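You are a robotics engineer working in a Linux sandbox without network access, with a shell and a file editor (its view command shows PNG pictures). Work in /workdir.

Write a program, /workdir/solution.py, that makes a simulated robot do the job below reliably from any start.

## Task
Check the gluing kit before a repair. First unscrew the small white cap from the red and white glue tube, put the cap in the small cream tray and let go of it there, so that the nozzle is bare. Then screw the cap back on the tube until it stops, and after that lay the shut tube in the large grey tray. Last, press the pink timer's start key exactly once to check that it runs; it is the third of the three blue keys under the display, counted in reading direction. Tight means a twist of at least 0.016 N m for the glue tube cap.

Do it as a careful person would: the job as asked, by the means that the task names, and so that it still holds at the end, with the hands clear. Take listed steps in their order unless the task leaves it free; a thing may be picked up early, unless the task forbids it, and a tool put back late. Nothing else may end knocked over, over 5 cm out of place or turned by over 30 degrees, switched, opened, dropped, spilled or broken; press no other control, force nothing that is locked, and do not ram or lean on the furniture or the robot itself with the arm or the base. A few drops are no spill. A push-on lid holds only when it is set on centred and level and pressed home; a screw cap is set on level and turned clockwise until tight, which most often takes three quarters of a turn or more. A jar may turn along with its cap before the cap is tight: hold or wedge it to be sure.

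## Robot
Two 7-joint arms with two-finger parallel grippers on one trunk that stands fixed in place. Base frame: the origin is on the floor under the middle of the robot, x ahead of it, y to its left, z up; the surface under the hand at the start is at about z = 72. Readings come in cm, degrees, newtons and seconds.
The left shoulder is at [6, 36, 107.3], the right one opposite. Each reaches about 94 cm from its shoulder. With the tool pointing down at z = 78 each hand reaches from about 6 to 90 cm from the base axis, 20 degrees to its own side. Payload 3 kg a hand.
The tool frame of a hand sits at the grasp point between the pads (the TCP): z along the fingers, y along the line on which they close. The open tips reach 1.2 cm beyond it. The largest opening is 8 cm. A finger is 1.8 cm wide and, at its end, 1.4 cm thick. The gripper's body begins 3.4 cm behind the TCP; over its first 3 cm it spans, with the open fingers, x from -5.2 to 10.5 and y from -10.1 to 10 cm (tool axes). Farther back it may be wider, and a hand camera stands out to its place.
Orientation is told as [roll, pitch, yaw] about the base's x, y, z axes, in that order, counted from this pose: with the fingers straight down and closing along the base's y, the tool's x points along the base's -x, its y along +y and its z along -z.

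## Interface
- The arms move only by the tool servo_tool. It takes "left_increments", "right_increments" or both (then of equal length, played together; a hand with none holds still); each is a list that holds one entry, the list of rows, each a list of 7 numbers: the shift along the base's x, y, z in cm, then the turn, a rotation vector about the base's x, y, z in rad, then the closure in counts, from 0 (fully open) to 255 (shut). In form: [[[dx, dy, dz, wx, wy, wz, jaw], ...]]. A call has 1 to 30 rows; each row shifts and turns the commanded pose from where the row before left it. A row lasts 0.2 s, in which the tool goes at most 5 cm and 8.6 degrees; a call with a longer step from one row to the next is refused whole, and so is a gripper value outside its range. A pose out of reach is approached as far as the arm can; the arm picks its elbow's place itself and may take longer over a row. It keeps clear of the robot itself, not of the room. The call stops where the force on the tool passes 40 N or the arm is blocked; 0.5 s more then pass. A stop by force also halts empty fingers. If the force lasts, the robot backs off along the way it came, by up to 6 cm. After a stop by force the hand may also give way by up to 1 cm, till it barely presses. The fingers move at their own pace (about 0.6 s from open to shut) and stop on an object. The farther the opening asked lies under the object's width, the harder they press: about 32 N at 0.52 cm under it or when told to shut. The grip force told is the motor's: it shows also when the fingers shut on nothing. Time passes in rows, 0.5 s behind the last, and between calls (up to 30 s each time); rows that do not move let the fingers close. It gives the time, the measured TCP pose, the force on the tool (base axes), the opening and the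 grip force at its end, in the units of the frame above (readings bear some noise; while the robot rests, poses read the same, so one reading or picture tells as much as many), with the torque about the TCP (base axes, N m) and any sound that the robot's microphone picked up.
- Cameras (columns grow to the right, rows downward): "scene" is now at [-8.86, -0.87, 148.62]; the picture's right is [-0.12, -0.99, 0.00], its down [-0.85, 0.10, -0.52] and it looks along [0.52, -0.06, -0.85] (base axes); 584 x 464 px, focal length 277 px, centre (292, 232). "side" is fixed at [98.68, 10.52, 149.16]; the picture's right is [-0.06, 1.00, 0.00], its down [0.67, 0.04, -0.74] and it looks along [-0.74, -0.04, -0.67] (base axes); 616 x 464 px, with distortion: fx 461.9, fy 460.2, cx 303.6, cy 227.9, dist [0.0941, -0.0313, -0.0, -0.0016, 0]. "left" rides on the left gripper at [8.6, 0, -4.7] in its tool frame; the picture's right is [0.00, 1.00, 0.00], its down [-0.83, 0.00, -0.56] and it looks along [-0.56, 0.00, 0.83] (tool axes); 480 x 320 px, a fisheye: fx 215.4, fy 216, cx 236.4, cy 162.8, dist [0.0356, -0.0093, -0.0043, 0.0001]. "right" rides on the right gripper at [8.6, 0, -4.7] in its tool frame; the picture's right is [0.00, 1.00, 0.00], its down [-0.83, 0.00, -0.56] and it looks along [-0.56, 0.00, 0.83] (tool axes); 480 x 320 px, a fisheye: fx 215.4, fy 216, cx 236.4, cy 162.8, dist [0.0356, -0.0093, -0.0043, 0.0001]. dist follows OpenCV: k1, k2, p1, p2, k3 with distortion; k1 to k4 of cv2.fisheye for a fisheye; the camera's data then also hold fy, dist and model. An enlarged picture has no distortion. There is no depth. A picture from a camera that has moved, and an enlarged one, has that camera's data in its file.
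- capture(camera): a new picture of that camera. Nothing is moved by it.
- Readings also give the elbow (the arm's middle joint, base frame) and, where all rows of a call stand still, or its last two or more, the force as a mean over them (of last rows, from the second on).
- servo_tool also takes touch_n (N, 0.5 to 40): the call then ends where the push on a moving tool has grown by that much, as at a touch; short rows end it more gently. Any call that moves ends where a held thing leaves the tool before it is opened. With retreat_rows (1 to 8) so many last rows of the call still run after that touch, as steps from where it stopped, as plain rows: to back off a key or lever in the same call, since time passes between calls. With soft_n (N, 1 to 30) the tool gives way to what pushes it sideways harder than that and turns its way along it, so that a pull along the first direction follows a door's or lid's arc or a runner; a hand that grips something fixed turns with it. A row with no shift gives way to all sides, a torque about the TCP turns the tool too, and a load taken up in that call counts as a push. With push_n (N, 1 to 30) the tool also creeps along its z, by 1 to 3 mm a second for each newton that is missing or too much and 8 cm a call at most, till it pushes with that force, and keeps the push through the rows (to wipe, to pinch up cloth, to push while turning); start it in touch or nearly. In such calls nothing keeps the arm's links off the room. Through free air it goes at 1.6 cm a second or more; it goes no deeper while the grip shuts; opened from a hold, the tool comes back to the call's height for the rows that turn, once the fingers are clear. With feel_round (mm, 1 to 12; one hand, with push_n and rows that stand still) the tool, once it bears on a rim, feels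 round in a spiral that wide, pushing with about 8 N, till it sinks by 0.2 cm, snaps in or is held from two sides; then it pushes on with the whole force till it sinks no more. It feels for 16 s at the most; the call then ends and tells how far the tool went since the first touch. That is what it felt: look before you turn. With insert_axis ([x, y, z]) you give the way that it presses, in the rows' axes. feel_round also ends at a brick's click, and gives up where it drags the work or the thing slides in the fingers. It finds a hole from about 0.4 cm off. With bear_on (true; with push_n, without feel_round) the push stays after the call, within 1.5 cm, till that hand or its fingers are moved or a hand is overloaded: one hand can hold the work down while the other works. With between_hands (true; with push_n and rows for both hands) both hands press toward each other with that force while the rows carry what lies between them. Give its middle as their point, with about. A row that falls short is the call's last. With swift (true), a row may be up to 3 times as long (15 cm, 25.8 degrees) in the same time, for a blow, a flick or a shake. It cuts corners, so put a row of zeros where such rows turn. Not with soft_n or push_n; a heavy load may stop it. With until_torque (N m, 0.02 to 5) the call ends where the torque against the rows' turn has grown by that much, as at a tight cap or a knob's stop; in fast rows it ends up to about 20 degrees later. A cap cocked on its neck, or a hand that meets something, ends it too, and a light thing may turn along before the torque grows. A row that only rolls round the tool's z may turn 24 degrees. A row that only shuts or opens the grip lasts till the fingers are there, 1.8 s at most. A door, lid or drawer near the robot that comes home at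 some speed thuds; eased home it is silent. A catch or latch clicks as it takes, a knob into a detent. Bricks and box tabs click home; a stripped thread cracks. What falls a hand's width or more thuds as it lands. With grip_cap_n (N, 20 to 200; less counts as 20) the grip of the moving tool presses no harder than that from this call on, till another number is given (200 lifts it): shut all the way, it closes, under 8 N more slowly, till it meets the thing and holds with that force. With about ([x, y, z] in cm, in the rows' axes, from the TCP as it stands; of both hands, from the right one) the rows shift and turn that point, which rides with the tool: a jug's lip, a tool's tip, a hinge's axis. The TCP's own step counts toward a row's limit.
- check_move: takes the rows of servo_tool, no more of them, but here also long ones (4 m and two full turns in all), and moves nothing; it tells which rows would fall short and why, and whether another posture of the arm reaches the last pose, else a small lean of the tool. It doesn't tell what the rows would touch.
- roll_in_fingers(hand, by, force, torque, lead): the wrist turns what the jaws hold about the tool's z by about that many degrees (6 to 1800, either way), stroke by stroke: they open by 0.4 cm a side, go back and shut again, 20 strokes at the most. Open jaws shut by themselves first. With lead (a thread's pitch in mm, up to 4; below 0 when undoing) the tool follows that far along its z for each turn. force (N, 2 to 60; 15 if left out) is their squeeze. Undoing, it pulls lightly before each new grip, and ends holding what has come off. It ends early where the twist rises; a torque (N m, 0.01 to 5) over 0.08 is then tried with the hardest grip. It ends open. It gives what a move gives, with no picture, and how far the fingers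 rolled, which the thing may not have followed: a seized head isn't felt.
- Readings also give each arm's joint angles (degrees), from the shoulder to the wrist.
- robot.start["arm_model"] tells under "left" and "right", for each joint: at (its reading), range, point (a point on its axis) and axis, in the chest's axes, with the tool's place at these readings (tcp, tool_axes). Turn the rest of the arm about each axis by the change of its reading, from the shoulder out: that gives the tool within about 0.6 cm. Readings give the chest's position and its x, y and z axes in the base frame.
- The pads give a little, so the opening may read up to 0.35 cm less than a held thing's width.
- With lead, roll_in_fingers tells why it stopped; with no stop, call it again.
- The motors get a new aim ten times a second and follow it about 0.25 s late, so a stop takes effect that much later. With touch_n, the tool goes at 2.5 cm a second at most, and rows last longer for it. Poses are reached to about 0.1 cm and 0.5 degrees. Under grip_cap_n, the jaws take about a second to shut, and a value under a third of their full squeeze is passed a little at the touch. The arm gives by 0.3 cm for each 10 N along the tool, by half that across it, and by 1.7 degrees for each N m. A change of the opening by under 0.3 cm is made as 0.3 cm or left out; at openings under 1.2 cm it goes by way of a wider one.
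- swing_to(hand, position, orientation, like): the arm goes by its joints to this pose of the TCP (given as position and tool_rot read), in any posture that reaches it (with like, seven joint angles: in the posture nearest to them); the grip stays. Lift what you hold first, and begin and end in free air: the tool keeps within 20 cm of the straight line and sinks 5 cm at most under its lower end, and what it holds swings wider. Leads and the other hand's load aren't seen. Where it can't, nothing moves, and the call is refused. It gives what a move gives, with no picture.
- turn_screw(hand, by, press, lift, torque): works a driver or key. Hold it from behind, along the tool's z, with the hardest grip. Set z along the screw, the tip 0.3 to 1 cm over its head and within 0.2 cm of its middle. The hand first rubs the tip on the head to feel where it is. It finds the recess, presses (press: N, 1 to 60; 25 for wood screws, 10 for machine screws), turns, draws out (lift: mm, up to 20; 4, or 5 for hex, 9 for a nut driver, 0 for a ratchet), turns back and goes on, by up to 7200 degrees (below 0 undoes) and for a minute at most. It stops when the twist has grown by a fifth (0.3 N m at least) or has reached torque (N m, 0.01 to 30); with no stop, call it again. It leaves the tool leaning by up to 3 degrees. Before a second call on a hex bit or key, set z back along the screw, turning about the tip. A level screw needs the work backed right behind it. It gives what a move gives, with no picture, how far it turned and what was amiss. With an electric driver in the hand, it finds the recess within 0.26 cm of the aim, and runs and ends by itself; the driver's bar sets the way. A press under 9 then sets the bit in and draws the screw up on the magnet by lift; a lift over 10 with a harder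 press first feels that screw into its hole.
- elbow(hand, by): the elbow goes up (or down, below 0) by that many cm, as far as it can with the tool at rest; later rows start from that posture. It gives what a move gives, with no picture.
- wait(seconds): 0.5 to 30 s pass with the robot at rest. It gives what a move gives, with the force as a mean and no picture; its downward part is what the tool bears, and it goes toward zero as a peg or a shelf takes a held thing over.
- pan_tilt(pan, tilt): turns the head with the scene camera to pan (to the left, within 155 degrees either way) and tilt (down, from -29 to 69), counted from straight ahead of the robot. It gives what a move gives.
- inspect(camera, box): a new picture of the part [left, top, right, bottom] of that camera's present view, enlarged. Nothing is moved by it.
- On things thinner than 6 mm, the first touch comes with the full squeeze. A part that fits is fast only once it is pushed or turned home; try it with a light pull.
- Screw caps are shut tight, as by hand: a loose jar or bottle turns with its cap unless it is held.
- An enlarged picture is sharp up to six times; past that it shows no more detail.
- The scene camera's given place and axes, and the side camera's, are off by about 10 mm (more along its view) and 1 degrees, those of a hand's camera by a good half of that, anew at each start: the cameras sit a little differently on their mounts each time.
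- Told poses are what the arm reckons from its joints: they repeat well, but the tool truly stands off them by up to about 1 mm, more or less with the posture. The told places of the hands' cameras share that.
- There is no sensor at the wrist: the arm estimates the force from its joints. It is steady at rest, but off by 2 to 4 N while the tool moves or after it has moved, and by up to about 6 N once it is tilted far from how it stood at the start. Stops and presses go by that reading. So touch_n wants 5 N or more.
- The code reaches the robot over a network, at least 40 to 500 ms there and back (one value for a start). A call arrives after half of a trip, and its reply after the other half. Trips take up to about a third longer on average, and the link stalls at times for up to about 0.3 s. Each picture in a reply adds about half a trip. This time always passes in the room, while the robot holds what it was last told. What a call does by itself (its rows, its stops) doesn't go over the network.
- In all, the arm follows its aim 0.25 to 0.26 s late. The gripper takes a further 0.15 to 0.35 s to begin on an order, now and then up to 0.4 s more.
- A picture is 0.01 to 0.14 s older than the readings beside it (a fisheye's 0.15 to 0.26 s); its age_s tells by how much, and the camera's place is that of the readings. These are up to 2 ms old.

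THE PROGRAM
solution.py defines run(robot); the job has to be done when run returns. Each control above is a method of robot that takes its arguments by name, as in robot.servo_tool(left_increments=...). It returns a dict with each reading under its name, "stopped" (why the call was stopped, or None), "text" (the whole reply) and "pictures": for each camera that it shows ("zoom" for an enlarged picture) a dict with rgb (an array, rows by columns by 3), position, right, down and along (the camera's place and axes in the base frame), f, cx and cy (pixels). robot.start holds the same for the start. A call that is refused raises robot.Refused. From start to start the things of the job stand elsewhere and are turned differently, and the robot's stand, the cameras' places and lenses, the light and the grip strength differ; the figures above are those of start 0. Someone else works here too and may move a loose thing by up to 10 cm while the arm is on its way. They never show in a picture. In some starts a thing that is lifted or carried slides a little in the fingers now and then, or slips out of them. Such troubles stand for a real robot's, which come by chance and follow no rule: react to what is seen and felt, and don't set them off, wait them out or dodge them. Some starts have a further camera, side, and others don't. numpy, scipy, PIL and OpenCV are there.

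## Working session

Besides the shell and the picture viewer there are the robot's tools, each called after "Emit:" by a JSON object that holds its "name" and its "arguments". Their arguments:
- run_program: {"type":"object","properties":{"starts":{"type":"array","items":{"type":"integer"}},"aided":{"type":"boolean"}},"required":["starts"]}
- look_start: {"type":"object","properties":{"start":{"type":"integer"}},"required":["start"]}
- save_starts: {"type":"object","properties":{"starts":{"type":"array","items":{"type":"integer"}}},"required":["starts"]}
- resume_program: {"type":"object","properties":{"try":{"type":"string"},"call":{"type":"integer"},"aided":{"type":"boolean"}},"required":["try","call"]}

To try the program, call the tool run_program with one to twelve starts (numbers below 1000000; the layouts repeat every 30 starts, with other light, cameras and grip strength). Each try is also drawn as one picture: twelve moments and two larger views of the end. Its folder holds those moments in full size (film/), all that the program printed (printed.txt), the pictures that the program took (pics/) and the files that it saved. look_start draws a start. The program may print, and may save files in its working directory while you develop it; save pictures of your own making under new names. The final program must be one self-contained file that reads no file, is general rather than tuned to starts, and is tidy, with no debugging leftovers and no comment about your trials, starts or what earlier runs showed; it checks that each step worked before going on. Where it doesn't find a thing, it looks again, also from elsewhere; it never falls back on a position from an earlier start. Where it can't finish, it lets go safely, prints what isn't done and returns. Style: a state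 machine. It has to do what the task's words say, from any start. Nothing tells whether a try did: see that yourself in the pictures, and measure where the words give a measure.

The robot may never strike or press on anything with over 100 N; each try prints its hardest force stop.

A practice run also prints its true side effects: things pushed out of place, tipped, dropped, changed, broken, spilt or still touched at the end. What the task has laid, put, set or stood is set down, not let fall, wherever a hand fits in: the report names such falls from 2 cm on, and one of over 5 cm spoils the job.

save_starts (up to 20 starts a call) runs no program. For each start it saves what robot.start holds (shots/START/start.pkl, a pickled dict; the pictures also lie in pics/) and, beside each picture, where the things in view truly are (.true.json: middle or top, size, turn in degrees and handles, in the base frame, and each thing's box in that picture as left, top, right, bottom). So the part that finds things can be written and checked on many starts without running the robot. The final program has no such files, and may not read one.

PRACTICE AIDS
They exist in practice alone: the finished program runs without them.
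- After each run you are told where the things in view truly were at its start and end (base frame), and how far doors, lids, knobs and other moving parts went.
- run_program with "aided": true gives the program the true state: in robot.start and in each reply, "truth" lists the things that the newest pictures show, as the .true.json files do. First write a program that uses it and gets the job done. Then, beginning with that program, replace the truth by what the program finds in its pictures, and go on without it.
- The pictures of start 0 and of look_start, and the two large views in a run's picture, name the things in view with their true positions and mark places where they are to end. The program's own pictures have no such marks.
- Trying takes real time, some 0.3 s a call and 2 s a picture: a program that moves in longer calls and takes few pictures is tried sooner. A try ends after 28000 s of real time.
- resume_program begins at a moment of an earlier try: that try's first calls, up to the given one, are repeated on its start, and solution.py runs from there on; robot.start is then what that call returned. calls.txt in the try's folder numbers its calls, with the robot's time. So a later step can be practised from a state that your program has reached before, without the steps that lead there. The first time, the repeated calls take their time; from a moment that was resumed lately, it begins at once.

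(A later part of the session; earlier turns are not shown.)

```bash
cd /workdir && cat src/c_shapes* src/d_search*
```

```text
MOUNT = pose((8.6, 0, -4.7), frame((-0.5625, 0, 0.8268), Y))    # a hand's camera in its tool frame
MOUNT_SPREAD = (0.3, 0.3, 0.7, 0.35, 0.35, 0.35)


def fingers_shape(gap):
    """The black pads and grey shanks of a hand, in its tool frame."""
    finger = np.vstack([
        line((0.89, 0.05, 1.0), (0.89, 0.95, 1.0), 6, Z, DARK),
        line((0.89, 0.95, 1.0), (0.89, 0.95, -0.5), 8, Y, DARK),
        line((0.89, 1.44, 1.0), (0.89, 1.45, -0.5), 6),
        line((0.89, 0.05, -0.5), (0.89, 0.95, -0.5), 4),
        line((-0.89, 0.05, -0.5), (-0.89, 0.81, -0.5), 5, -Z, DARK),
        line((0.89, 0.95, -0.5), (-0.89, 0.81, -0.5), 6, Y, DARK),
        line((-0.89, 0.05, -0.5), (-0.89, 0.05, 1.0), 6, -Y, DARK),
        line((0.89, 1.55, -0.5), (0.89, 2.6, -2.05), 8),
        line((-0.89, 0.77, -0.5), (-0.89, 1.6, -2.05), 8)])
    finger[:, 1] += gap / 2
    both = np.vstack([finger, finger * [1, -1, 1, 1, -1, 1, 1, -1, 1, 1, 1, 1]])
    return lambda eye: both


# The tube's frame lies on the top of its neck, with z along the nozzle and y along the
# crimp.  The cap's frame lies in its mouth, with z toward its tip.
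TUBE_LENGTH = 12.2      # from the top of the neck to the end of the crimp
CAP_LENGTH = 3.125
CAP_HOME = -0.62        # the height of the mouth of a tight cap


def sight_radius(rows, eye, height):
    """How far from the z axis the lines of sight to some edge points pass a height."""
    points = rows[:, :3]
    share = (height - points[:, 2:]) / (eye[2] - points[:, 2:])
    return np.linalg.norm((points + share * (eye - points))[:, :2], axis=1)


def cap_shape(eye):
    skirt = flanks(eye, (0, 0.67, 0.67), (1.0, 0.67, 0.67), 6)
    tip = (12, (-180, 180)) if eye[2] > CAP_LENGTH else (6, (-85, 85))
    snout = np.vstack([flanks(eye, (1.7, 0.43, 0.43), (CAP_LENGTH, 0.34, 0.34), 8),
                       arc(eye, CAP_LENGTH, 0.34, *tip)])
    if eye[2] > -1:
        return np.vstack([skirt, snout, arc(eye, 0, 0.67, 10, (-85, 85))])
    bore = arc(eye, 1.65, 0.28, 14, colour=DARK)
    return np.vstack([skirt, snout[sight_radius(snout, eye, 1.0) > 0.7], mouth_shape(eye),
                      bore[sight_radius(bore, eye, 0) < 0.47]])


def mouth_shape(eye):
    return np.vstack([arc(eye, 0, 0.67, 18), arc(eye, 0, 0.505, 18, colour=DARK)])


def tight_cap_shape(eye):
    rows = cap_shape(eye - CAP_HOME * Z)
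    rows[:, 2] += CAP_HOME
    return rows


def nozzle_shape(eye):
    return np.vstack([arc(eye, -0.62, 0.46, 8, (-80, 80)), arc(eye, 0, 0.46, 8, (100, 260)),
                      flanks(eye, (-0.62, 0.46, 0.46), (0, 0.46, 0.46), 3),
                      flanks(eye, (0.4, 0.17, 0.17), (1.8, 0.075, 0.075), 8)])


def tube_shape(eye, gripped=False):
    """The body and shoulder of the tube, which is narrower in a grip."""
    narrow, shoulder = (0.865, (1.13, 1.095)) if gripped else (1.0, (1.2, 1.2))
    crimp, tail = (-11.95, 0.07, 1.98 * narrow), (-8, 0.46, 1.7 * narrow)
    label, top = np.array((-4.6, 0.79, 1.45 * narrow)), np.array((-1.2, *shoulder))
    oval = np.array([*shoulder, 1] * 2 + [1] * 6)
    far_side = (80, 280) if eye[2] > 3 else (-70, 70)
    return np.vstack([flanks(eye, crimp, tail, 8, RED), flanks(eye, tail, label, 7),
                      flanks(eye, label, (label + top) / 2, 4),
                      flanks(eye, (label + top) / 2, top, 6, RED),
                      line((0, -crimp[2], crimp[0]), (0, crimp[2], crimp[0]), 8, -Z, RED),
                      arc(eye, -1.2, 1, 16, (-75, 75), Z, RED) * oval,
                      arc(eye, -1.03, 1, 16, far_side) * oval])


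def gripped_tube_shape(eye):
    return tube_shape(eye, gripped=True)


def rectangle(length, width, height, count, colour=ANY_EDGE):
    corners = np.array([(1, 1), (-1, 1), (-1, -1), (1, -1), (1, 1)]) * (length / 2, width / 2)
    corners = np.c_[corners, np.full(5, height)]
    return np.vstack([line(a, b, count, unit((a + b) * (1, 1, 0)), colour)
                      for a, b in zip(corners, corners[1:])])


def tray_shape(length, width, height, colour=ANY_EDGE):
    """The rim of a tray and, for each wall, the foot that can be seen."""
    rim, inner_rim, foot, inner_foot = (
        rectangle(length - less, width - less, z, 9, tint) for less, z, tint in
        ((0, height, colour), (1, height, ANY_EDGE), (0, 0, colour), (1, 0.3, ANY_EDGE)))

    def shape(eye):
        facing = ((eye - foot[:, :3]) * foot[:, 6:9]).sum(axis=1) > 0
        return np.vstack([rim[~facing], inner_foot[~facing], inner_rim, foot[facing]])
    return shape


# The timer's frame lies on its middle key, with x up its face and z out of it.
TIMER_SLOPE = 26.0
START_KEY = np.array([0, -2.0, 0])
DISPLAY = np.array([3.12, 0, -0.22])


def timer_shape(eye):
    parts = [(arc(eye, -0.05, 0.61, 10, colour=BLUE), (0, y, 0)) for y in (-2, 0, 2)]
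    parts += [(rectangle(2.5, 5.0, 0, 6, BLUE), DISPLAY),
              (np.vstack([line((0, y, -0.6), (4, y, -0.6), 8, np.sign(y) * Y, RED)
                          for y in (-3.85, 3.85)]), (0, 0, 0))]
    return np.vstack([rows + np.r_[place, np.zeros(9)] for rows, place in parts])


# ----------------------------------------------------------------- searching

TABLE = 72.0


@dataclass(frozen=True)
class Thing:
    """How a thing looks when it rests on the table."""
    name: str
    shape: object
    rest: np.ndarray        # the pose of its shape, from the spot of the table under its middle
    level: float            # the height over the table of most of its outline
    radius: float
    cell: float             # the fineness of the search
    period: float           # the turn after which it looks the same
    spread: tuple           # how far the fit may stray from what the search gave
    looks_right: object     # a test of its colours
    propped: tuple = None   # how far the fit may stray if the thing leans on something

    def at(self, x, y, yaw):
        return pose((x, y, TABLE), turn(Z, yaw)) @ self.rest

    def spot(self, placed):
        """The point of the table under the middle of the thing, and its yaw."""
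        on_table = placed @ inverse(self.rest)
        return np.r_[on_table[:2, 3], TABLE], yaw_of(on_table[:3, 0])


def tints_at(view, placed, points):
    """The tints at some points of a thing; not a number if most are out of view."""
    spots = np.rint(view.pixels(carry(placed, points))).astype(int)
    spots = spots[((spots >= 0) & (spots < view.rgb.shape[1::-1])).all(axis=1)]
    if len(spots) < len(points) / 4:
        return np.full((1, 3), np.nan)
    return tints(view.rgb[None, spots[:, 1], spots[:, 0]])[0]


def colour_at(view, placed, points):
    return np.median(tints_at(view, placed, points), axis=0)


def patch(xs, ys, zs):
    return np.array(np.meshgrid(xs, ys, zs), float).reshape(3, -1).T


def tray_colour(view, placed, length, width, height):
    """How a tray differs from the table round it: in brightness, in blueness, in gaudiness."""
    inside = patch(np.linspace(-0.4, 0.4, 9) * length, np.linspace(-0.4, 0.4, 7) * width, [height])
    round_it = tints_at(view, placed, rectangle(length + 3 + height, width + 3 + height, 0, 12)[:, :3])
    table = np.median(round_it[np.argsort(round_it[:, 0])[len(round_it) // 2:]], axis=0)
    difference = tints_at(view, placed, inside) - table
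    bright, _, blue = np.median(difference, axis=0)
    return bright, blue, np.percentile(np.hypot(difference[:, 1], difference[:, 2]), 65)


def is_cream(view, placed):
    bright, blue, gaudy = tray_colour(view, placed, 11, 8, 1.8)
    return bright > -0.3 and blue > -0.05 and gaudy < 0.15


def is_grey(view, placed):
    bright, blue, gaudy = tray_colour(view, placed, 26, 18, 5)
    return bright < 0.2 and blue > 0.02 and gaudy < 0.35


def is_red_and_white(view, placed):
    tail, label = (colour_at(view, placed, patch([0], [-0.4, 0, 0.4], np.linspace(low, high, 5)))
                   for low, high in ((-11.3, -9), (-6.3, -4.8)))
    return tail[1] > 0.3 and label[1] < 0.5 * tail[1]


def is_pink_and_blue(view, placed):
    keys = colour_at(view, placed, patch([-0.2, 0.2], [-2, 0, 2], [0]))
    face = colour_at(view, placed, patch([-0.8, 0, 0.8], [-3.1, -1, 1, 3.1], [-0.2]))
    return face[1] > 0.1 and keys[1] < face[1] - 0.1 and keys[2] > face[2] - 0.1


def is_white(view, placed):
    body = colour_at(view, placed, patch([-0.15, 0.15], [-0.15, 0.15], np.linspace(0.4, 2.8, 7)))
    bright, red, blue = body - colour_at(view, placed, patch([-1.6, 1.6], [-1.6, 1.6], [0, 1, 2, 3]))
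    return bright > -0.45 and abs(red) < 0.15 and -0.08 < blue < 0.3


FLAT = (0.5, 0.5, 0.2, 1.5, 1.5, 3)
TUBE = Thing("glue tube", tube_shape, pose((5.2, 0, 1.27), frame(turn(Y, -5) @ X, Z)),
             0.7, 7.0, 0.22, 360, (0.2, 0.4, 0.5, 3, 1.5, 4), is_red_and_white,
             propped=(1.5, 0.7, 1.2, 4, 9, 12))
CREAM_TRAY = Thing("cream tray", tray_shape(11, 8, 1.8), pose(), 1.8, 6.8, 0.25, 180, FLAT, is_cream)
GREY_TRAY = Thing("grey tray", tray_shape(26, 18, 5, DARK), pose(), 5.0, 15.8, 0.4, 180, FLAT, is_grey)
TIMER = Thing("timer", timer_shape, pose((-2.6, 0, 2.35), turn(Y, -TIMER_SLOPE)),
              2.8, 4.5, 0.25, 360, (0.4, 0.4, 0.3, 1, 1, 4), is_pink_and_blue)
STANDING_CAP = Thing("standing cap", cap_shape, pose((0, 0, 0.3)),
                     1.8, 1.8, 0.08, 1, (0.15, 0.15, 0.25, 3, 3), is_white)
LYING_CAP = Thing("lying cap", cap_shape, pose((-1.55, 0, 0.8), frame(turn(Y, 4) @ X, Z)),
                  0.7, 1.8, 0.1, 360, (0.2, 0.15, 0.15, 6, 4), is_white)


def edge_fields(view, xs, ys, level):
    """Edge directions in a top view: of any edge, of brightness and of redness."""
    grid = view.pixels(patch(xs, ys, [level])).reshape(len(ys), len(xs), 2).astype(np.float32)
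    top = cv2.remap(view.rgb, grid, None, cv2.INTER_LINEAR, borderMode=cv2.BORDER_REPLICATE)
    gx, gy = gradients(tints(top), 1.0)
    slope = (gx + 1j * gy) * ((grid > 0) & (grid < view.rgb.shape[1::-1])).all(axis=2)[..., None]
    doubled = (slope ** 2).sum(axis=2)
    faint = max(0.025, 2 * float(np.median(abs(doubled))) ** 0.5)
    fields = [doubled / (abs(doubled) + faint ** 2)]
    fields += [slope[..., i] / np.hypot(abs(slope[..., i]), 2 * faint) for i in (0, 1)]
    return [[cv2.GaussianBlur(part.astype(np.float32), (0, 0), 1.0) for part in (f.real, f.imag)]
            for f in fields]


def search_tile(view, thing, centre, half_size):
    """Scores and poses of the best matches of a thing's outline in a small part of the table."""
    cell = thing.cell
    margin, half = int(1.5 * thing.radius / cell) + 2, int(half_size / cell)
    xs, ys = (middle + cell * np.arange(-half - margin, half + margin + 1) for middle in centre[:2])
    level, eye, size = TABLE + thing.level, view.eye[:3, 3], 2 * half + 1
    fields = edge_fields(view, xs, ys, level)
    steps = max(1, round(np.radians(thing.period) * thing.radius / cell / 4))
    best, best_yaw = np.full((size, size), -1.0, np.float32), np.zeros((size, size))
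    for yaw in np.arange(steps) * thing.period / steps:
        placed = thing.at(centre[0], centre[1], yaw)
        rows = thing.shape(carry(inverse(placed), eye))

        def cast(points):
            rays = carry(placed, points) - eye
            flat = eye + rays * (level - eye[2]) / rays[:, 2:] - centre
            return (flat[:, 0] + 1j * flat[:, 1]) / cell

        spots = cast(rows[:, :3])
        normals = 1j * (cast(rows[:, :3] + 0.01 * rows[:, 3:6]) - spots)
        way_out = cast(rows[:, :3] + 0.01 * rows[:, 6:9]) - spots
        normals *= np.sign((normals.conj() * way_out).real + 1e-12) / (abs(normals) + 1e-12)
        sign = rows[:, 9] + rows[:, 10]
        wanted = np.where(sign == 0, normals ** 2, -2 * sign * normals)
        kinds = (abs(rows[:, 9]) + 2 * abs(rows[:, 10])).astype(int)
        corners = np.rint(np.c_[spots.imag, spots.real]).clip(-margin, margin).astype(int) + margin
        score = np.zeros_like(best)
        for (row, column), kind, direction in zip(corners, kinds, wanted.tolist()):
            for field, weight in zip(fields[kind], (direction.real, direction.imag)):
                score += weight / len(rows) * field[row:row + size, column:column + size]
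        best_yaw[score > best] = yaw
        best = np.maximum(best, score)

    found = []
    for _ in range(6):
        row, column = np.unravel_index(best.argmax(), best.shape)
        found.append((float(best[row, column]),
                      thing.at(xs[column + margin], ys[row + margin], best_yaw[row, column])))
        cv2.circle(best, (int(column), int(row)), int(0.5 * thing.radius / cell), -1, -1)
    return found


def search(view, thing, centre, half_size):
    """Scores and poses of what looks like the thing round a point, the best first."""
    largest = 0.17 * (view.eye[2, 3] - TABLE) * (2 if thing.level < 1 else 1)
    half_size = np.broadcast_to(half_size, 2)
    counts = np.ceil(half_size / largest).astype(int)
    xs, ys = (middle + half * ((2 * np.arange(count) + 1) / count - 1)
              for middle, half, count in zip(centre, half_size, counts))
    found = [match for tile in patch(xs, ys, [TABLE])
             for match in search_tile(view, thing, tile, max(half_size / counts))]
    found.sort(key=lambda match: -match[0])
    return [match for match in found[:24] if thing.looks_right(view, match[1])]


def refine(views, shape, placed, spread, search=True):
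    """Fit a shape to some views; the pose, and the share of its outline that was found."""
    seen_from = [inverse(view.eye) @ placed for view in views]
    step, shares = fit(lambda step: [(view, shape, start @ nudge(step))
                                     for view, start in zip(views, seen_from)], spread, search)
    return placed @ nudge(step), float(shares.mean())


def settle(view, thing, placed):
    """Fit a thing to a view; one that fits badly may be propped up on something."""
    level = leaning = refine([view], thing.shape, placed, thing.spread)
    if thing.propped and level[1] < 0.68:
        for _ in range(3):
            leaning = refine([view], thing.shape, leaning[0], thing.propped)
    return leaning if leaning[1] > level[1] + 0.1 else level
```

```bash
cd /workdir && cat src/e_rig*
```

```text
# ----------------------------------------------------------------- the robot

HANDS = LEFT, RIGHT = "left", "right"
SHOULDER = {LEFT: np.array([6.0, 36.0]), RIGHT: np.array([6.0, -36.0])}
MIRROR = {LEFT: -1, RIGHT: 1}
TIP = 1.2               # the finger tips reach so far beyond the tool's origin
REACH = 78
GRIP_FORCE = 20


class Setback(Exception):
    """A step did not work; it may be tried again."""


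class Slipped(Setback):
    """What a hand held has left its fingers."""

    def __init__(self, hand):
        super().__init__(f"the {hand} hand lost what it held")
        self.hand = hand


def yaw_and_lean(tool):
    return yaw_of(tool[:3, 1]) - 90, float(np.degrees(np.arctan2(tool[2, 0], -tool[2, 2])))


def within_reach(hand, position):
    """The nearest place that a hand can get to with its fingers down."""
    out = position[:2] - SHOULDER[hand]
    return np.r_[SHOULDER[hand] + out * min(1, REACH / np.linalg.norm(out)), position[2]]


class Rig:
    """The robot, with its latest readings, its commanded poses and its cameras' true mounts."""

    def __init__(self, robot):
        self.robot = robot
        self.reading = dict(robot.start)
        self.lenses = dict(robot.start["pictures"])
        self.mount = dict.fromkeys(HANDS, MOUNT)
        self.clicks = 0                             # how many the microphone has picked up
        self.least_gap = dict.fromkeys(HANDS)       # set while a hand holds something
        self.opening = {hand: self.gap(hand) for hand in HANDS}
        self.aim = {hand: told_eye(self.lenses[hand]) @ inverse(MOUNT) for hand in HANDS}
        self.bias = {hand: self.reading[hand + "_position"] - self.aim[hand][:3, 3] for hand in HANDS}

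    def call(self, control, **arguments):
        reply = getattr(self.robot, control)(**arguments)
        self.clicks += str(reply.get("heard")).count("click")
        if LEFT + "_position" in reply:
            self.reading = reply
        return reply

    def tool(self, hand):
        axes = Rotation.from_euler("xyz", self.reading[hand + "_tool_rot"], degrees=True).as_matrix()
        return pose(self.reading[hand + "_position"] - self.bias[hand], axes @ pointing_down(0))

    def lag(self, hand):
        return self.tool(hand)[:3, 3] - self.aim[hand][:3, 3]

    def gap(self, hand):
        return self.reading[hand + "_finger_gap"]

    def force(self, hand):
        return np.array(self.reading.get(hand + "_mean force", self.reading[hand + "_force"]))

    def wrist(self, hand):
        return self.reading[hand + "_joint angles"][6]

    def rows(self, hand, way, step, swing):
        """Increments that lead through poses; the robot takes shifts in whole 0.01 cm."""
        rows = []
        for goal in way:
            start = self.aim[hand]
            twist = Rotation.from_matrix(goal[:3, :3] @ start[:3, :3].T).as_rotvec()
            count = int(np.ceil(max(np.linalg.norm(goal[:3, 3] - start[:3, 3]) / step,
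                                    np.degrees(np.linalg.norm(twist)) / swing, 1)))
            places = np.linspace(start[:3, 3], goal[:3, 3], count + 1).round(2)
            rows += [np.r_[shift, twist / count] for shift in np.diff(places, axis=0)]
            self.aim[hand] = goal
        return rows

    def move(self, ways, step=4.5, swing=8.3, still=0, **options):
        """Lead hands through lists of poses; tells whether a touch ended the move."""
        rows = {hand: self.rows(hand, way, step, swing) for hand, way in ways.items()}
        count = max(max(map(len, rows.values())) + still, 1)
        for hand in rows:
            jaw = float(np.clip(255 * (1 - self.opening[hand] / 8), 0, 255))
            rows[hand] = [[*map(float, row), jaw]
                          for row in rows[hand] + [np.zeros(6)] * (count - len(rows[hand]))]
        for first in range(0, count, 30):
            lists = {hand + "_increments": [some[first:first + 30]] for hand, some in rows.items()}
            try:
                stopped = self.call("servo_tool", **lists, **options)["stopped"]
            except self.robot.Refused as refusal:
                stopped = f"refused ({refusal})"
            if stopped:
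                self.call("wait", seconds=0.5)
                self.aim.update({hand: self.tool(hand) for hand in rows})
            self.check_holds()
            if stopped and "touch_n" in options and "as much as was asked" in stopped:
                return True
            if stopped:
                raise Setback(f"the move was stopped: {stopped}")
        for hand in rows:
            miss = inverse(self.aim[hand]) @ self.tool(hand)
            if np.linalg.norm(miss[:3, 3]) > 1.5 or Rotation.from_matrix(miss[:3, :3]).magnitude() > 0.1:
                self.aim[hand] = self.tool(hand)
                raise Setback(f"the {hand} arm fell short of its aim")
        return False

    def check_holds(self):
        for hand, least in self.least_gap.items():
            if least and self.gap(hand) < least:
                self.least_gap[hand] = None
                raise Slipped(hand)

    def open(self, hand, opening):
        self.least_gap[hand], self.opening[hand] = None, opening
        self.move({hand: []}, grip_cap_n=GRIP_FORCE)

    def grasp(self, hand, least, most):
        """Shut the fingers gently; tells whether they hold something of the expected width."""
        self.open(hand, 0)
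        if self.gap(hand) > most:
            self.call("wait", seconds=1)
        if least < self.gap(hand) < most:
            self.least_gap[hand] = 0.6 * least
        return self.least_gap[hand] is not None

    def easy_yaw(self, hand, position, yaw, period=360):
        """Of the yaws that count as the same, the one nearest to the middle of the wrist's range."""
        middle = yaw_of(position[:2] - SHOULDER[hand]) + 45 * MIRROR[hand]
        return wrap(yaw, middle - period / 2, period)

    def route(self, hand, *stops):
        """Poses through stops (position, yaw, lean) that turn the way the wrist can go."""
        here, (yaw, lean) = self.aim[hand][:3, 3], yaw_and_lean(self.aim[hand])
        by_wrist = yaw_of(here[:2] - SHOULDER[hand]) - MIRROR[hand] * self.wrist(hand)
        last, way = np.r_[here, wrap(yaw, by_wrist - 180), lean], []
        for position, yaw, lean in stops:
            stop = np.r_[position, yaw, lean]
            count = int(max(abs(stop - last)[3:]) // 60) + 1
            way += [pose(point[:3], pointing_down(*point[3:]))
                    for point in np.linspace(last, stop, count + 1)[1:]]
            last = stop
        return way

    def go(self, hand, position, yaw, lean=0.0, **options):
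        return self.move({hand: self.route(hand, (position, yaw, lean))}, **options)

    def shift(self, hand, by, **options):
        return self.move({hand: [pose(by) @ self.aim[hand]]}, **options)

    def rise(self, hand, height):
        if self.aim[hand][2, 3] < height - 0.1:
            self.shift(hand, (height - self.aim[hand][2, 3]) * Z, step=3)

    def spin(self, hand, angle, lead=0.0, swing=23, still=0):
        """Roll a downward hand anticlockwise, seen from above; it rises by the lead each turn."""
        angles = np.linspace(0, angle, int(abs(angle) // 100) + 2)[1:]
        way = [self.aim[hand] @ nudge((0, 0, -lead * a / 360, 0, 0, -a)) for a in angles]
        self.move({hand: way}, swing=swing, still=still)

    def roll(self, hand, angle, torque, lead):
        """Screw on what is between the fingers; tells how far, and whether the twist ended it."""
        self.least_gap[hand] = None
        reply = self.call("roll_in_fingers", hand=hand, by=angle, torque=torque, lead=10 * lead)
        self.aim[hand], self.opening[hand] = self.tool(hand), self.gap(hand)
        self.check_holds()
        return reply["fingers rolled"], "twist" in (reply["stopped"] or "")

    def lower_until_borne(self, hand, depth):
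        """Go down in short steps till the hand feels a rest; tells whether it did."""
        unloaded = self.force(hand)[2]
        for _ in range(int(np.ceil(depth / 0.15))):
            self.shift(hand, -0.15 * Z, still=2)
            if self.force(hand)[2] > unloaded + 2.5:
                return True
            unloaded = min(unloaded, self.force(hand)[2])
        return False

    def look(self, camera, points=None):
        """A view of a camera, enlarged to show the given points."""
        if points is None:
            picture = self.lenses[camera] = self.call("capture", camera=camera)["pictures"][camera]
        else:
            lens = self.lenses[camera]
            eye = self.tool(camera) @ self.mount[camera] if camera in HANDS else told_eye(lens)
            spots = pixels(lens, carry(inverse(eye), points))
            size = np.array(np.shape(lens["rgb"])[1::-1])
            half = np.clip(np.ptp(spots, axis=0).max() / 2 + 6, 28, size.min() / 2 - 1)
            middle = np.clip((spots.min(axis=0) + spots.max(axis=0)) / 2, half, size - half)
            box = [int(value) for value in (*(middle - half), *(middle + half))]
            picture = self.call("inspect", camera=camera, box=box)["pictures"]["zoom"]
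        if camera not in HANDS:
            return View(picture, told_eye(picture))
        tool = told_eye(picture) @ inverse(MOUNT)
        return View(picture, tool @ self.mount[camera], tool)

    def calibrate(self):
        """Find how each hand's camera truly sits, from where it shows the empty fingers."""
        shots = {hand: [] for hand in HANDS}
        for opening in (2.4, 6.5):
            self.opening.update(dict.fromkeys(HANDS, opening))
            self.move({hand: [] for hand in HANDS})
            self.call("wait", seconds=0.5)
            for hand in HANDS:
                reach = opening / 2 + 2.4
                corners = carry(self.tool(hand), patch([-1, 1], [-reach, reach], [-1.5, 1.8]))
                shots[hand].append((self.look(hand, corners), fingers_shape(self.gap(hand))))
        for hand in HANDS:
            step, shares = fit(lambda step: [(view, shape, inverse(MOUNT @ nudge(step)))
                                             for view, shape in shots[hand]], MOUNT_SPREAD)
            if shares.mean() < 0.45:
                raise Setback(f"the {hand} camera does not show its fingers clearly")
            self.mount[hand] = MOUNT @ nudge(step)
```

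```bash
cd /workdir && sed -n 1,480p src/f_job*
```

```text
# ------------------------------------------------------------------- the job
# The right hand holds the tube upright; the left hand works the cap from above.

WORKSPACE = np.array([55.0, -5.0, TABLE]), (30, 50)     # its middle and its half size
PARKED = {LEFT: (np.array([42.0, 40.0, 100.0]), 0, 0), RIGHT: (np.array([42.0, -32.0, 104.0]), 40, 0)}
HOLD_HEIGHT = 89.0
OVER_TUBE = 99.5            # the left hand passes over the held tube at this height
TUBE_GRASP = np.array([0.45, 0, -3.0])      # where the tool takes the tube, in the tube's frame
CAP_GRASP = 1.7             # how far over its mouth the tool takes an upright cap
CAP_WIDTHS, TUBE_WIDTHS = (0.55, 1.6), (1.5, 2.7)
NECK_TOP = 0.18             # the mouth's height when the cap is caught on top of the neck
THREAD_TOP = -0.28          # its height when the cap sits on the start of the thread
PITCH = 0.2
WRIST_RANGE = -195, 105
FREE_TURN = 450             # so far a cap can be screwed on before it may come to its stop
TIGHT = 0.07                # the twist in N m to which the cap is tightened
OBSTACLES = (CREAM_TRAY, 11, 8, 2.2), (GREY_TRAY, 26, 18, 5.3), (TIMER, 8, 8, 4.7)
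FINGER_CORNER = np.array([-0.89, 1.4, TIP])
GIVE = 0.06                 # how far both arms together give for each newton between them


class State(Enum):
    SURVEY = auto()
    FETCH_TUBE = auto()
    UNSCREW = auto()
    STOW_CAP = auto()
    FETCH_CAP = auto()
    SEAT_CAP = auto()
    TIGHTEN = auto()
    LAY_TUBE = auto()
    PRESS_START = auto()
    DONE = auto()


class Cap(Enum):
    SHUT = auto()           # on the tube, to be unscrewed
    UPRIGHT = auto()        # held along the fingers
    CROSSWISE = auto()      # held by its sides, across the fingers
    BY_ITS_ENDS = auto()
    LOOSE = auto()          # in the tray, or wherever it fell
    ON_NECK = auto()
    TIGHT = auto()


def upright(position, axis=Z):
    return pose(position, frame(axis, X if abs(axis[0]) < 0.9 else Y))


def tilted_to(placed, axis, pivot):
    """A move of the world about a pivot that brings the z axis of a pose onto an axis."""
    hinge = unit(np.cross(placed[:3, 2], axis))
    return pose(pivot, turn(hinge, angle_between(placed[:3, 2], axis))) @ pose(-pivot)


def depth_inside(placed, length, width, points):
    """How far points lie inside a rectangle on the table; below 0 for those outside."""
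    over = abs(carry(inverse(placed), points)[..., :2]) - (length / 2, width / 2)
    return -np.linalg.norm(np.maximum(over, 0), axis=-1) - np.minimum(over.max(axis=-1), 0)


class Job:
    def __init__(self, robot):
        self.rig = Rig(robot)
        self.random = np.random.default_rng(0)      # to vary the viewpoint of a second look
        self.where = {}                 # the last known pose of each thing
        self.scene_error = np.zeros(3)  # what must be added to places that the scene camera gives
        self.hold = None                # where the right hand holds the tube up
        self.tube_in_hand = None        # its pose in the right tool's frame, while it is held
        self.tube_origin = None         # the spot where it was picked up, and the hand's yaw
        self.cap_in_hand = None         # its pose in the left tool's frame
        self.cap = Cap.SHUT
        self.cap_spot = None            # where a loose cap was let go
        self.turned = 0                 # how far the cap has been screwed on
        self.surveyed = self.cap_stowed = self.tube_laid = self.key_pressed = False

    # ---- the state machine

    def next_state(self):
        if not self.surveyed:
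            return State.SURVEY
        if self.tube_laid:
            return State.DONE if self.key_pressed else State.PRESS_START
        if self.tube_in_hand is None:
            return State.FETCH_TUBE
        if self.cap in (Cap.UPRIGHT, Cap.CROSSWISE):
            return State.SEAT_CAP if self.cap_stowed else State.STOW_CAP
        return {Cap.SHUT: State.UNSCREW, Cap.BY_ITS_ENDS: State.STOW_CAP, Cap.LOOSE: State.FETCH_CAP,
                Cap.ON_NECK: State.TIGHTEN, Cap.TIGHT: State.LAY_TUBE}[self.cap]

    def run(self):
        visits = Counter()
        while (state := self.next_state()) is not State.DONE and visits[state] < 6:
            visits[state] += 1
            print(f"{self.rig.reading['clock']:.0f} s: {state.name}")
            try:
                getattr(self, state.name.lower())()
            except Setback as setback:
                print(f"  {setback}")
                self.note(setback)
        self.finish()

    def note(self, setback):
        """Keep track of where a thing that slipped has gone."""
        if not isinstance(setback, Slipped):
            return
        rig = self.rig
        place = rig.tool(setback.hand)[:3, 3]
        if setback.hand == RIGHT:
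            self.tube_in_hand = None
            self.where.pop(TUBE.name, None)
            if self.cap is Cap.ON_NECK and not self.turned:
                self.cap, self.cap_spot = Cap.LOOSE, np.r_[place[:2], TABLE]
        elif self.cap not in (Cap.SHUT, Cap.TIGHT):
            over_neck = np.linalg.norm(place[:2] - rig.tool(RIGHT)[:2, 3]) < 3
            self.cap = Cap.ON_NECK if over_neck else Cap.LOOSE
            self.cap_spot = np.r_[place[:2], TABLE]
        rig.call("wait", seconds=1.5)

    def finish(self):
        """Set down whatever is still held, clear the hands and say what is left undone."""
        undone = [step for step, done in (
            ("putting the cap in the cream tray", self.cap_stowed),
            ("screwing the cap back on", self.cap is Cap.TIGHT),
            ("laying the shut tube in the grey tray", self.tube_laid),
            ("pressing the timer's start key", self.key_pressed)) if not done]
        for step in (self.free_left_hand, self.free_right_hand, self.park_left, self.park_right):
            try:
                step()
            except Setback as setback:
                print(f"  {setback}")
                self.note(setback)
        print("Not done: " + "; ".join(undone) if undone else "The job is done.")

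    def free_left_hand(self):
        if self.cap in (Cap.UPRIGHT, Cap.CROSSWISE, Cap.BY_ITS_ENDS):
            self.stow_cap()

    def free_right_hand(self):
        if self.tube_in_hand is not None:
            self.right_hand_down()
            self.set_tube_down(*self.tube_origin)

    # ---- getting the arms in and out of each other's way

    def leaning(self, hand):
        return yaw_and_lean(self.rig.aim[hand])[1] < -30

    def clear_left(self):
        """Bring the left hand up over the tube's height, fingers down."""
        rig = self.rig
        if rig.least_gap[LEFT] and self.cap in (Cap.SHUT, Cap.ON_NECK, Cap.TIGHT):
            rig.open(LEFT, 2.4)
        if self.leaning(LEFT):
            rig.rise(LEFT, OVER_TUBE - 2)
            away = np.r_[self.hold[0], self.hold[1] + 14, OVER_TUBE]
            rig.move({LEFT: rig.route(LEFT, (away, -100, -90), (away, -110, 0))})
        rig.rise(LEFT, OVER_TUBE)

    def park_left(self):
        self.clear_left()
        position, yaw, lean = PARKED[LEFT]
        self.rig.go(LEFT, position if self.hold is None else np.r_[self.hold[0], position[1:]], yaw, lean)

    def right_hand_down(self):
        """Bring the right hand back from its sideways hold, fingers down."""
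        if self.leaning(RIGHT):
            self.park_left()
            self.rig.move({RIGHT: self.rig.route(RIGHT, (self.hold, 100, -90), (self.hold, 110, 0))})
        self.rig.rise(RIGHT, HOLD_HEIGHT)

    def park_right(self):
        self.right_hand_down()
        self.rig.go(RIGHT, *PARKED[RIGHT])

    def make_room(self, spot):
        """Take the right hand away from a spot where the left hand has to work."""
        rig = self.rig
        if self.tube_in_hand is None:
            return self.park_right()
        if not self.leaning(RIGHT):
            self.hold_tube_up()
        if rig.aim[RIGHT][1, 3] > spot[1] - 16:
            if rig.aim[LEFT][1, 3] < rig.aim[RIGHT][1, 3] + 15:
                rig.rise(LEFT, OVER_TUBE - 2)
            way = max(self.hold[1] - spot[1] + 17, 0)
            rig.go(RIGHT, self.hold + (-min(way / 5, 6), -way, 0), 100 - min(way / 2, 20), -90)

    # ---- finding things

    def spot_in(self, view, thing, centre, half_size, least=0.45):
        """The pose of a thing that a view shows round a point, or None."""
        for score, placed in search(view, thing, centre, half_size)[:3]:
            placed, share = refine([view], thing.shape, placed, thing.spread)
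            if min(score, share) > least:
                return placed
        return None

    def look_for(self, camera, thing, centre, half_size, least=0.45):
        reach = np.broadcast_to(half_size, 2) + 0.5 * thing.radius
        view = self.rig.look(camera, centre + patch([-reach[0], reach[0]], [-reach[1], reach[1]], [0]))
        return self.spot_in(view, thing, centre, half_size, least)

    def find_on_table(self, thing, view=None):
        """Find a thing anywhere: with the scene camera, else with the hands' cameras."""
        view = view or self.rig.look("scene", WORKSPACE[0] + patch([-26, 26], [-48, 48], [0]))
        for camera in ("scene", "whole scene", RIGHT, LEFT):
            if camera != "scene":
                view = self.rig.look(camera.split()[-1])
            placed = self.spot_in(view, thing, *WORKSPACE, least=0.35)
            if placed is not None:
                self.where[thing.name] = placed if camera in HANDS else pose(self.scene_error) @ placed
                return self.where[thing.name]
        self.where.pop(thing.name, None)
        raise Setback(f"the {thing.name} is not to be seen")

    def approach(self, hand, thing, hover):
        """Bring a hand over a thing, which may have been moved; hover(pose) gives the place."""
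        for _ in range(4):
            if thing.name not in self.where:
                self.rig.rise(hand, 96)
                self.find_on_table(thing)
            spot, yaw = thing.spot(self.where[thing.name])
            self.rig.go(hand, *hover(self.where[thing.name]), still=1)
            placed = self.look_for(hand, thing, spot, 6)
            if placed is None:
                placed = self.spot_in(self.rig.look(hand), thing, spot, 16)
            if placed is None:
                del self.where[thing.name]
                continue
            self.where[thing.name] = placed
            new_spot, new_yaw = thing.spot(placed)
            if np.linalg.norm(new_spot - spot) < 4 and abs(wrap(new_yaw - yaw, -thing.period / 2, thing.period)) < 25:
                return placed
        raise Setback(f"the {thing.name} was not found from near by")

    def confirm(self, hand, thing, points):
        """Measure a thing once more from close by, just before touching it."""
        view = self.rig.look(hand, carry(self.where[thing.name], points))
        placed, share = refine([view], thing.shape, self.where[thing.name], thing.spread)
        if share < 0.45:
            raise Setback(f"the {thing.name} is no longer where it was")
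        self.where[thing.name] = placed
        return placed

    def survey(self):
        rig = self.rig
        sway = self.random.uniform(-6, 6, 3) * (1, 1, 0.4)
        if rig.reading["clock"] > 10:
            rig.call("pan_tilt", pan=float(2 * sway[0] - 5), tilt=float(55 + sway[1]))
            rig.look("scene")
        else:
            sway *= 0
        rig.move({hand: rig.route(hand, (PARKED[hand][0] + sway, *PARKED[hand][1:])) for hand in HANDS})
        rig.calibrate()
        view = rig.look("scene", WORKSPACE[0] + patch([-26, 26], [-48, 48], [0]))
        self.scene_error = np.zeros(3)
        seen = GREY_TRAY.spot(self.find_on_table(GREY_TRAY, view))[0]
        placed = self.look_for(RIGHT, GREY_TRAY, seen, 9, least=0.35)
        if placed is None:
            raise Setback("the hand's camera does not show the grey tray")
        self.where[GREY_TRAY.name], self.scene_error = placed, GREY_TRAY.spot(placed)[0] - seen
        for thing in (TUBE, CREAM_TRAY, TIMER):
            self.find_on_table(thing, view)
        self.hold = np.array([np.clip(TUBE.spot(self.where[TUBE.name])[0][0] + 10, 44, 66), 6, HOLD_HEIGHT])
        self.surveyed = True

    # ---- the tube

    def tube_grasp(self, tube, over=0.0):
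        """Position, yaw and lean of the right tool for taking a tube that lies so."""
        position = carry(tube, TUBE_GRASP * Z) + TUBE_GRASP[0] * Z
        position[2] = max(position[2], TABLE + TIP + 0.2) + over
        yaw = self.rig.easy_yaw(RIGHT, position, yaw_of(tube[:3, 2]))
        return position, yaw, float(np.clip(angle_between(tube[:3, 2], Z) - 90, -12, 25))

    def fetch_tube(self):
        rig = self.rig
        self.right_hand_down()
        if rig.aim[LEFT][1, 3] < PARKED[LEFT][0][1] - 8:
            self.park_left()
        rig.opening[RIGHT] = 5.0
        tube = self.approach(RIGHT, TUBE, lambda tube: self.tube_grasp(tube, 14))
        rig.go(RIGHT, *self.tube_grasp(tube, 4.5), still=1)
        tube = self.confirm(RIGHT, TUBE, patch([0], [-3, 3], [-13, 3]))
        rig.go(RIGHT, *self.tube_grasp(tube, 2.5))
        if rig.go(RIGHT, *self.tube_grasp(tube), step=0.5, touch_n=9):
            rig.shift(RIGHT, 0.25 * Z)
        too_high = rig.aim[RIGHT][2, 3] > self.tube_grasp(tube)[0][2] + 1.0
        if too_high or not rig.grasp(RIGHT, *TUBE_WIDTHS):
            rig.open(RIGHT, 5)
            self.drag_tube_clear(tube)
            raise Setback("the fingers did not get round the tube")
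        grasped = inverse(rig.tool(RIGHT)) @ tube
        self.tube_origin = np.r_[rig.aim[RIGHT][:2, 3], TABLE], self.tube_grasp(tube)[1]
        self.tube_in_hand = pose(grasped[:3, 3] * (1, 0, 1), frame(grasped[:3, 2] * (1, 0, 1), -Z))
        rig.shift(RIGHT, 7 * Z, step=2)

    def drag_tube_clear(self, tube):
        """Press the shut fingers on a tube that lies badly, and draw it away from any wall."""
        rig, spine = self.rig, carry(tube, np.outer(np.linspace(-TUBE_LENGTH, 2, 8), Z))

        def crowding(way):
            path = np.vstack([spine * (1, 1, 0) + length * way for length in (1, 2, 3, 4)])
            return (1 / (1 + self.distances_to_walls(path).clip(0))).sum()

        way = min(map(heading, range(0, 360, 30)), key=crowding)
        _, yaw, lean = self.tube_grasp(tube)
        crest = carry(tube, -3.8 * Z) + (0.85 + TIP) * Z + 0.8 * way
        rig.rise(RIGHT, crest[2] + 2.5)
        rig.open(RIGHT, 0)
        rig.go(RIGHT, crest + 2.5 * Z, yaw, lean)
        touched = rig.go(RIGHT, crest + 0.5 * Z, yaw, lean, step=0.5, still=2, touch_n=8)
        if touched or rig.lower_until_borne(RIGHT, 1.5):
            rig.move({RIGHT: [pose(length * way - 0.1 * Z) @ rig.aim[RIGHT] for length in (0, 3.5)]},
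                     step=0.6)
        rig.shift(RIGHT, 4 * Z, step=2)

    def measure_grip(self):
        """See in the right hand's camera how the tube now sits in the fingers."""
        view = self.rig.look(RIGHT, carry(self.rig.tool(RIGHT) @ self.tube_in_hand,
                                          patch([0], [-2, 2], [-TUBE_LENGTH, 1])))
        about_pads = nudge((0, 0, TUBE_GRASP[2]))
        pads = view.tool @ self.tube_in_hand @ about_pads
        for spread in ((0.25, 0.05, 0.3, 1, 3, 3), (0.6, 0.1, 1.0, 2, 10, 10)):
            step, shares = fit(lambda step: [(view, gripped_tube_shape, inverse(view.eye) @ pads
                                              @ nudge(step) @ inverse(about_pads))], spread)
            if shares[0] > 0.42:
                self.tube_in_hand = inverse(view.tool) @ pads @ nudge(step) @ inverse(about_pads)
                return view
        raise Setback("the tube does not sit in the fingers as it should")

    def hold_tube_up(self):
        """Hold the tube upright at the working place."""
        rig = self.rig
        stops = [(self.hold, 100, -90)]
        if self.leaning(RIGHT):
            if np.linalg.norm(rig.aim[RIGHT][:3, 3] - self.hold) > 3:
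                self.clear_left()
        else:
            rig.rise(RIGHT, HOLD_HEIGHT - 6)
            stops.insert(0, (self.hold, 110, 0))
        if np.linalg.norm(rig.aim[RIGHT][:3, 3] - self.hold) > 3 or len(stops) > 1:
            rig.move({RIGHT: rig.route(RIGHT, *stops)}, still=1)
        view = self.measure_grip()
        tube = view.tool @ self.tube_in_hand
        if angle_between(tube[:3, 2], Z) > 2.5:
            rig.move({RIGHT: [tilted_to(tube, Z, view.tool[:3, 3]) @ rig.aim[RIGHT]]}, swing=4, still=1)
            view = self.measure_grip()
        return view

    def over_tube(self, tube, height, yaw):
        """The left tool's pose on the axis of the tube."""
        return pose(carry(tube, height * Z), frame(-tube[:3, 2], -heading(yaw)))

    def bring_left_over(self, tube, height, yaw):
        rig, goal = self.rig, self.over_tube(tube, height, yaw)
        way = [goal]
        if np.linalg.norm(rig.aim[LEFT][:2, 3] - goal[:2, 3]) > 2:
            rig.rise(LEFT, goal[2, 3] - 1)
        rig.move({LEFT: rig.route(LEFT, (goal[:3, 3], yaw, 0))[:-1] + way}, still=1)

    def sight_tube(self, from_below, top_shape, spins):
        """The held tube's pose, from the right hand's view and from left views between spins."""
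        rig, guess = self.rig, from_below.tool @ self.tube_in_hand
        views = []
        for angle in spins:
            if angle:
                rig.spin(LEFT, angle, still=1)
            views.append(rig.look(LEFT, carry(guess, np.r_[ball(1.2 * Z, 1.8), ball(-11 * Z, 1.5)])))

        def scene(step):
            tube = guess @ nudge(step[:6])
            return ([(view, shape, inverse(view.eye) @ tube)
                     for shape in (top_shape, gripped_tube_shape) for view in views]
                    + [(from_below, gripped_tube_shape, inverse(pose(step[6:]) @ from_below.eye) @ tube)])

        step, shares = fit(scene, (0.25, 0.15, 0.25, 1, 1.5, 3, 0.12, 0.12, 0.12))
        if shares[len(views):].mean() < 0.28:
            raise Setback("the left hand's camera does not show the tube")
        return guess @ nudge(step[:6]), views, shares[:len(views)].mean()

    def set_tube_down(self, spot, yaw):
        """Lay the tube down with the hand over a spot, and let go of it."""
        rig = self.rig
        rig.go(RIGHT, spot + 11 * Z, yaw, -5)
        slope = angle_between(self.tube_in_hand[:3, 2], -Z) - 90
        lean = float(np.clip(-5 - slope, -9, 9))
        underside = carry(pose(axes=pointing_down(yaw, lean)) @ self.tube_in_hand,
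                          [(0, 0, -1.2), (0, 0, -TUBE_LENGTH)])[:, 2] - (1.2, 0.1)
        height = max(0.6 - underside.min(), 2.2)
        if rig.go(RIGHT, spot + height * Z, yaw, lean, step=0.5, touch_n=8):
            if rig.aim[RIGHT][2, 3] > TABLE + height + 1.2:
                rig.rise(RIGHT, HOLD_HEIGHT)
                raise Setback("something is in the way of the tube")
            rig.shift(RIGHT, 0.2 * Z)
        rig.open(RIGHT, 4.6)
        self.where[TUBE.name], self.tube_in_hand = rig.tool(RIGHT) @ self.tube_in_hand, None
        rig.shift(RIGHT, 5 * Z, step=1.7)

    def seems_unmoved(self, thing, placed):
        """Check what the scene camera can see of a thing past the arm."""
        seen = pose(-self.scene_error) @ placed
        view = self.rig.look("scene", ball(seen[:3, 3], 1.25 * thing.radius))
        fitted, share = refine([view], thing.shape, seen, (0.5, 0.5, 0.2, 1, 1, 2))
        return share > 0.24 and np.linalg.norm(fitted[:2, 3] - seen[:2, 3]) < 1.2

    def lay_tube(self):
        rig = self.rig
        self.right_hand_down()
        last_spot = np.zeros(3)
        for _ in range(4):
            if GREY_TRAY.name not in self.where:
                rig.rise(RIGHT, HOLD_HEIGHT)
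                rig.go(RIGHT, self.hold + (0, 4, 4), 110)
                self.find_on_table(GREY_TRAY)
            tray = self.where.pop(GREY_TRAY.name)
            spot, yaw = GREY_TRAY.spot(tray)
            yaw = rig.easy_yaw(RIGHT, spot, yaw, 180)
            middle = spot + 1.8 * heading(yaw)
            way = rig.route(RIGHT, (middle + 16 * Z, yaw, -5), (middle + 11 * Z, yaw, -5))
            rig.move({RIGHT: way}, still=1)
            if np.linalg.norm(spot - last_spot) < 1.5 or self.seems_unmoved(GREY_TRAY, tray):
                break
            last_spot = spot
        else:
            raise Setback("the grey tray does not stay in one place")
        self.measure_grip()
        self.set_tube_down(middle, yaw)
        rig.go(RIGHT, middle + 21 * Z, yaw, still=1)
        view = rig.look(RIGHT, spot + patch([-15, 15], [-15, 15], [0]))
        tube, seen = (self.spot_in(view, thing, spot, 8, 0.3) for thing in (TUBE, GREY_TRAY))
        if tube is None:
            raise Setback("the tube is not to be seen in the grey tray")
        tray = self.where[GREY_TRAY.name] = tray if seen is None else seen
        if depth_inside(tray, 26, 18, carry(tube, [2.5 * Z, -TUBE_LENGTH * Z])).min() < 0:
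            raise Setback("the tube does not lie inside the grey tray")
        self.tube_laid = True

    # ---- the cap on the tube

    def grip_cap(self, goal):
        """Come down over the upright cap to a pose of the left tool, and shut the fingers."""
        rig = self.rig
        rig.move({LEFT: [goal @ nudge((0, 0, -3)), goal @ nudge((0, 0, -1.2)), goal]}, step=1.2, still=1)
        if not rig.grasp(LEFT, *CAP_WIDTHS):
            rig.open(LEFT, 2.4)
            raise Setback("the fingers missed the cap")

    def fresh_grip(self, angle):
        """Let the cap go, roll the wrist by whole sixths of a turn, and take the cap again."""
        self.rig.open(LEFT, 2.3)
        self.rig.spin(LEFT, 60 * int(angle / 60))
        if not self.rig.grasp(LEFT, *CAP_WIDTHS):
            raise Slipped(LEFT)

    def cap_is_caught(self):
        """Pull lightly at the cap: the other hand feels it if the thread holds."""
        rig, rest, pulls = self.rig, self.rig.aim[LEFT], []
        for lift in (0.25, 0.55):
            rig.move({LEFT: [rest @ nudge((0, 0, -lift))]}, still=2)
            pulls.append(rig.force(RIGHT)[2] - rig.tool(LEFT)[2, 3] / GIVE)
        caught = pulls[1] - pulls[0] > -2
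        if caught:
            rig.move({LEFT: [rest @ nudge((0, 0, -0.05))]})
        return caught

    def unscrew(self):
        rig = self.rig
        self.clear_left()
        rig.opening[LEFT] = 2.4
        from_below = self.hold_tube_up()
        self.bring_left_over(from_below.tool @ self.tube_in_hand, 5.2, 10)
        tube, _, share = self.sight_tube(from_below, tight_cap_shape, (0, -90, -90))
        if share < 0.25:
            raise Setback("the cap is not to be seen on the tube")
        on_flats = wrap(yaw_of(tube[:3, 0]) - 90, -205, 60)
        self.grip_cap(self.over_tube(tube, CAP_HOME + CAP_GRASP, on_flats))
        for stroke in range(6):
            if stroke:
```

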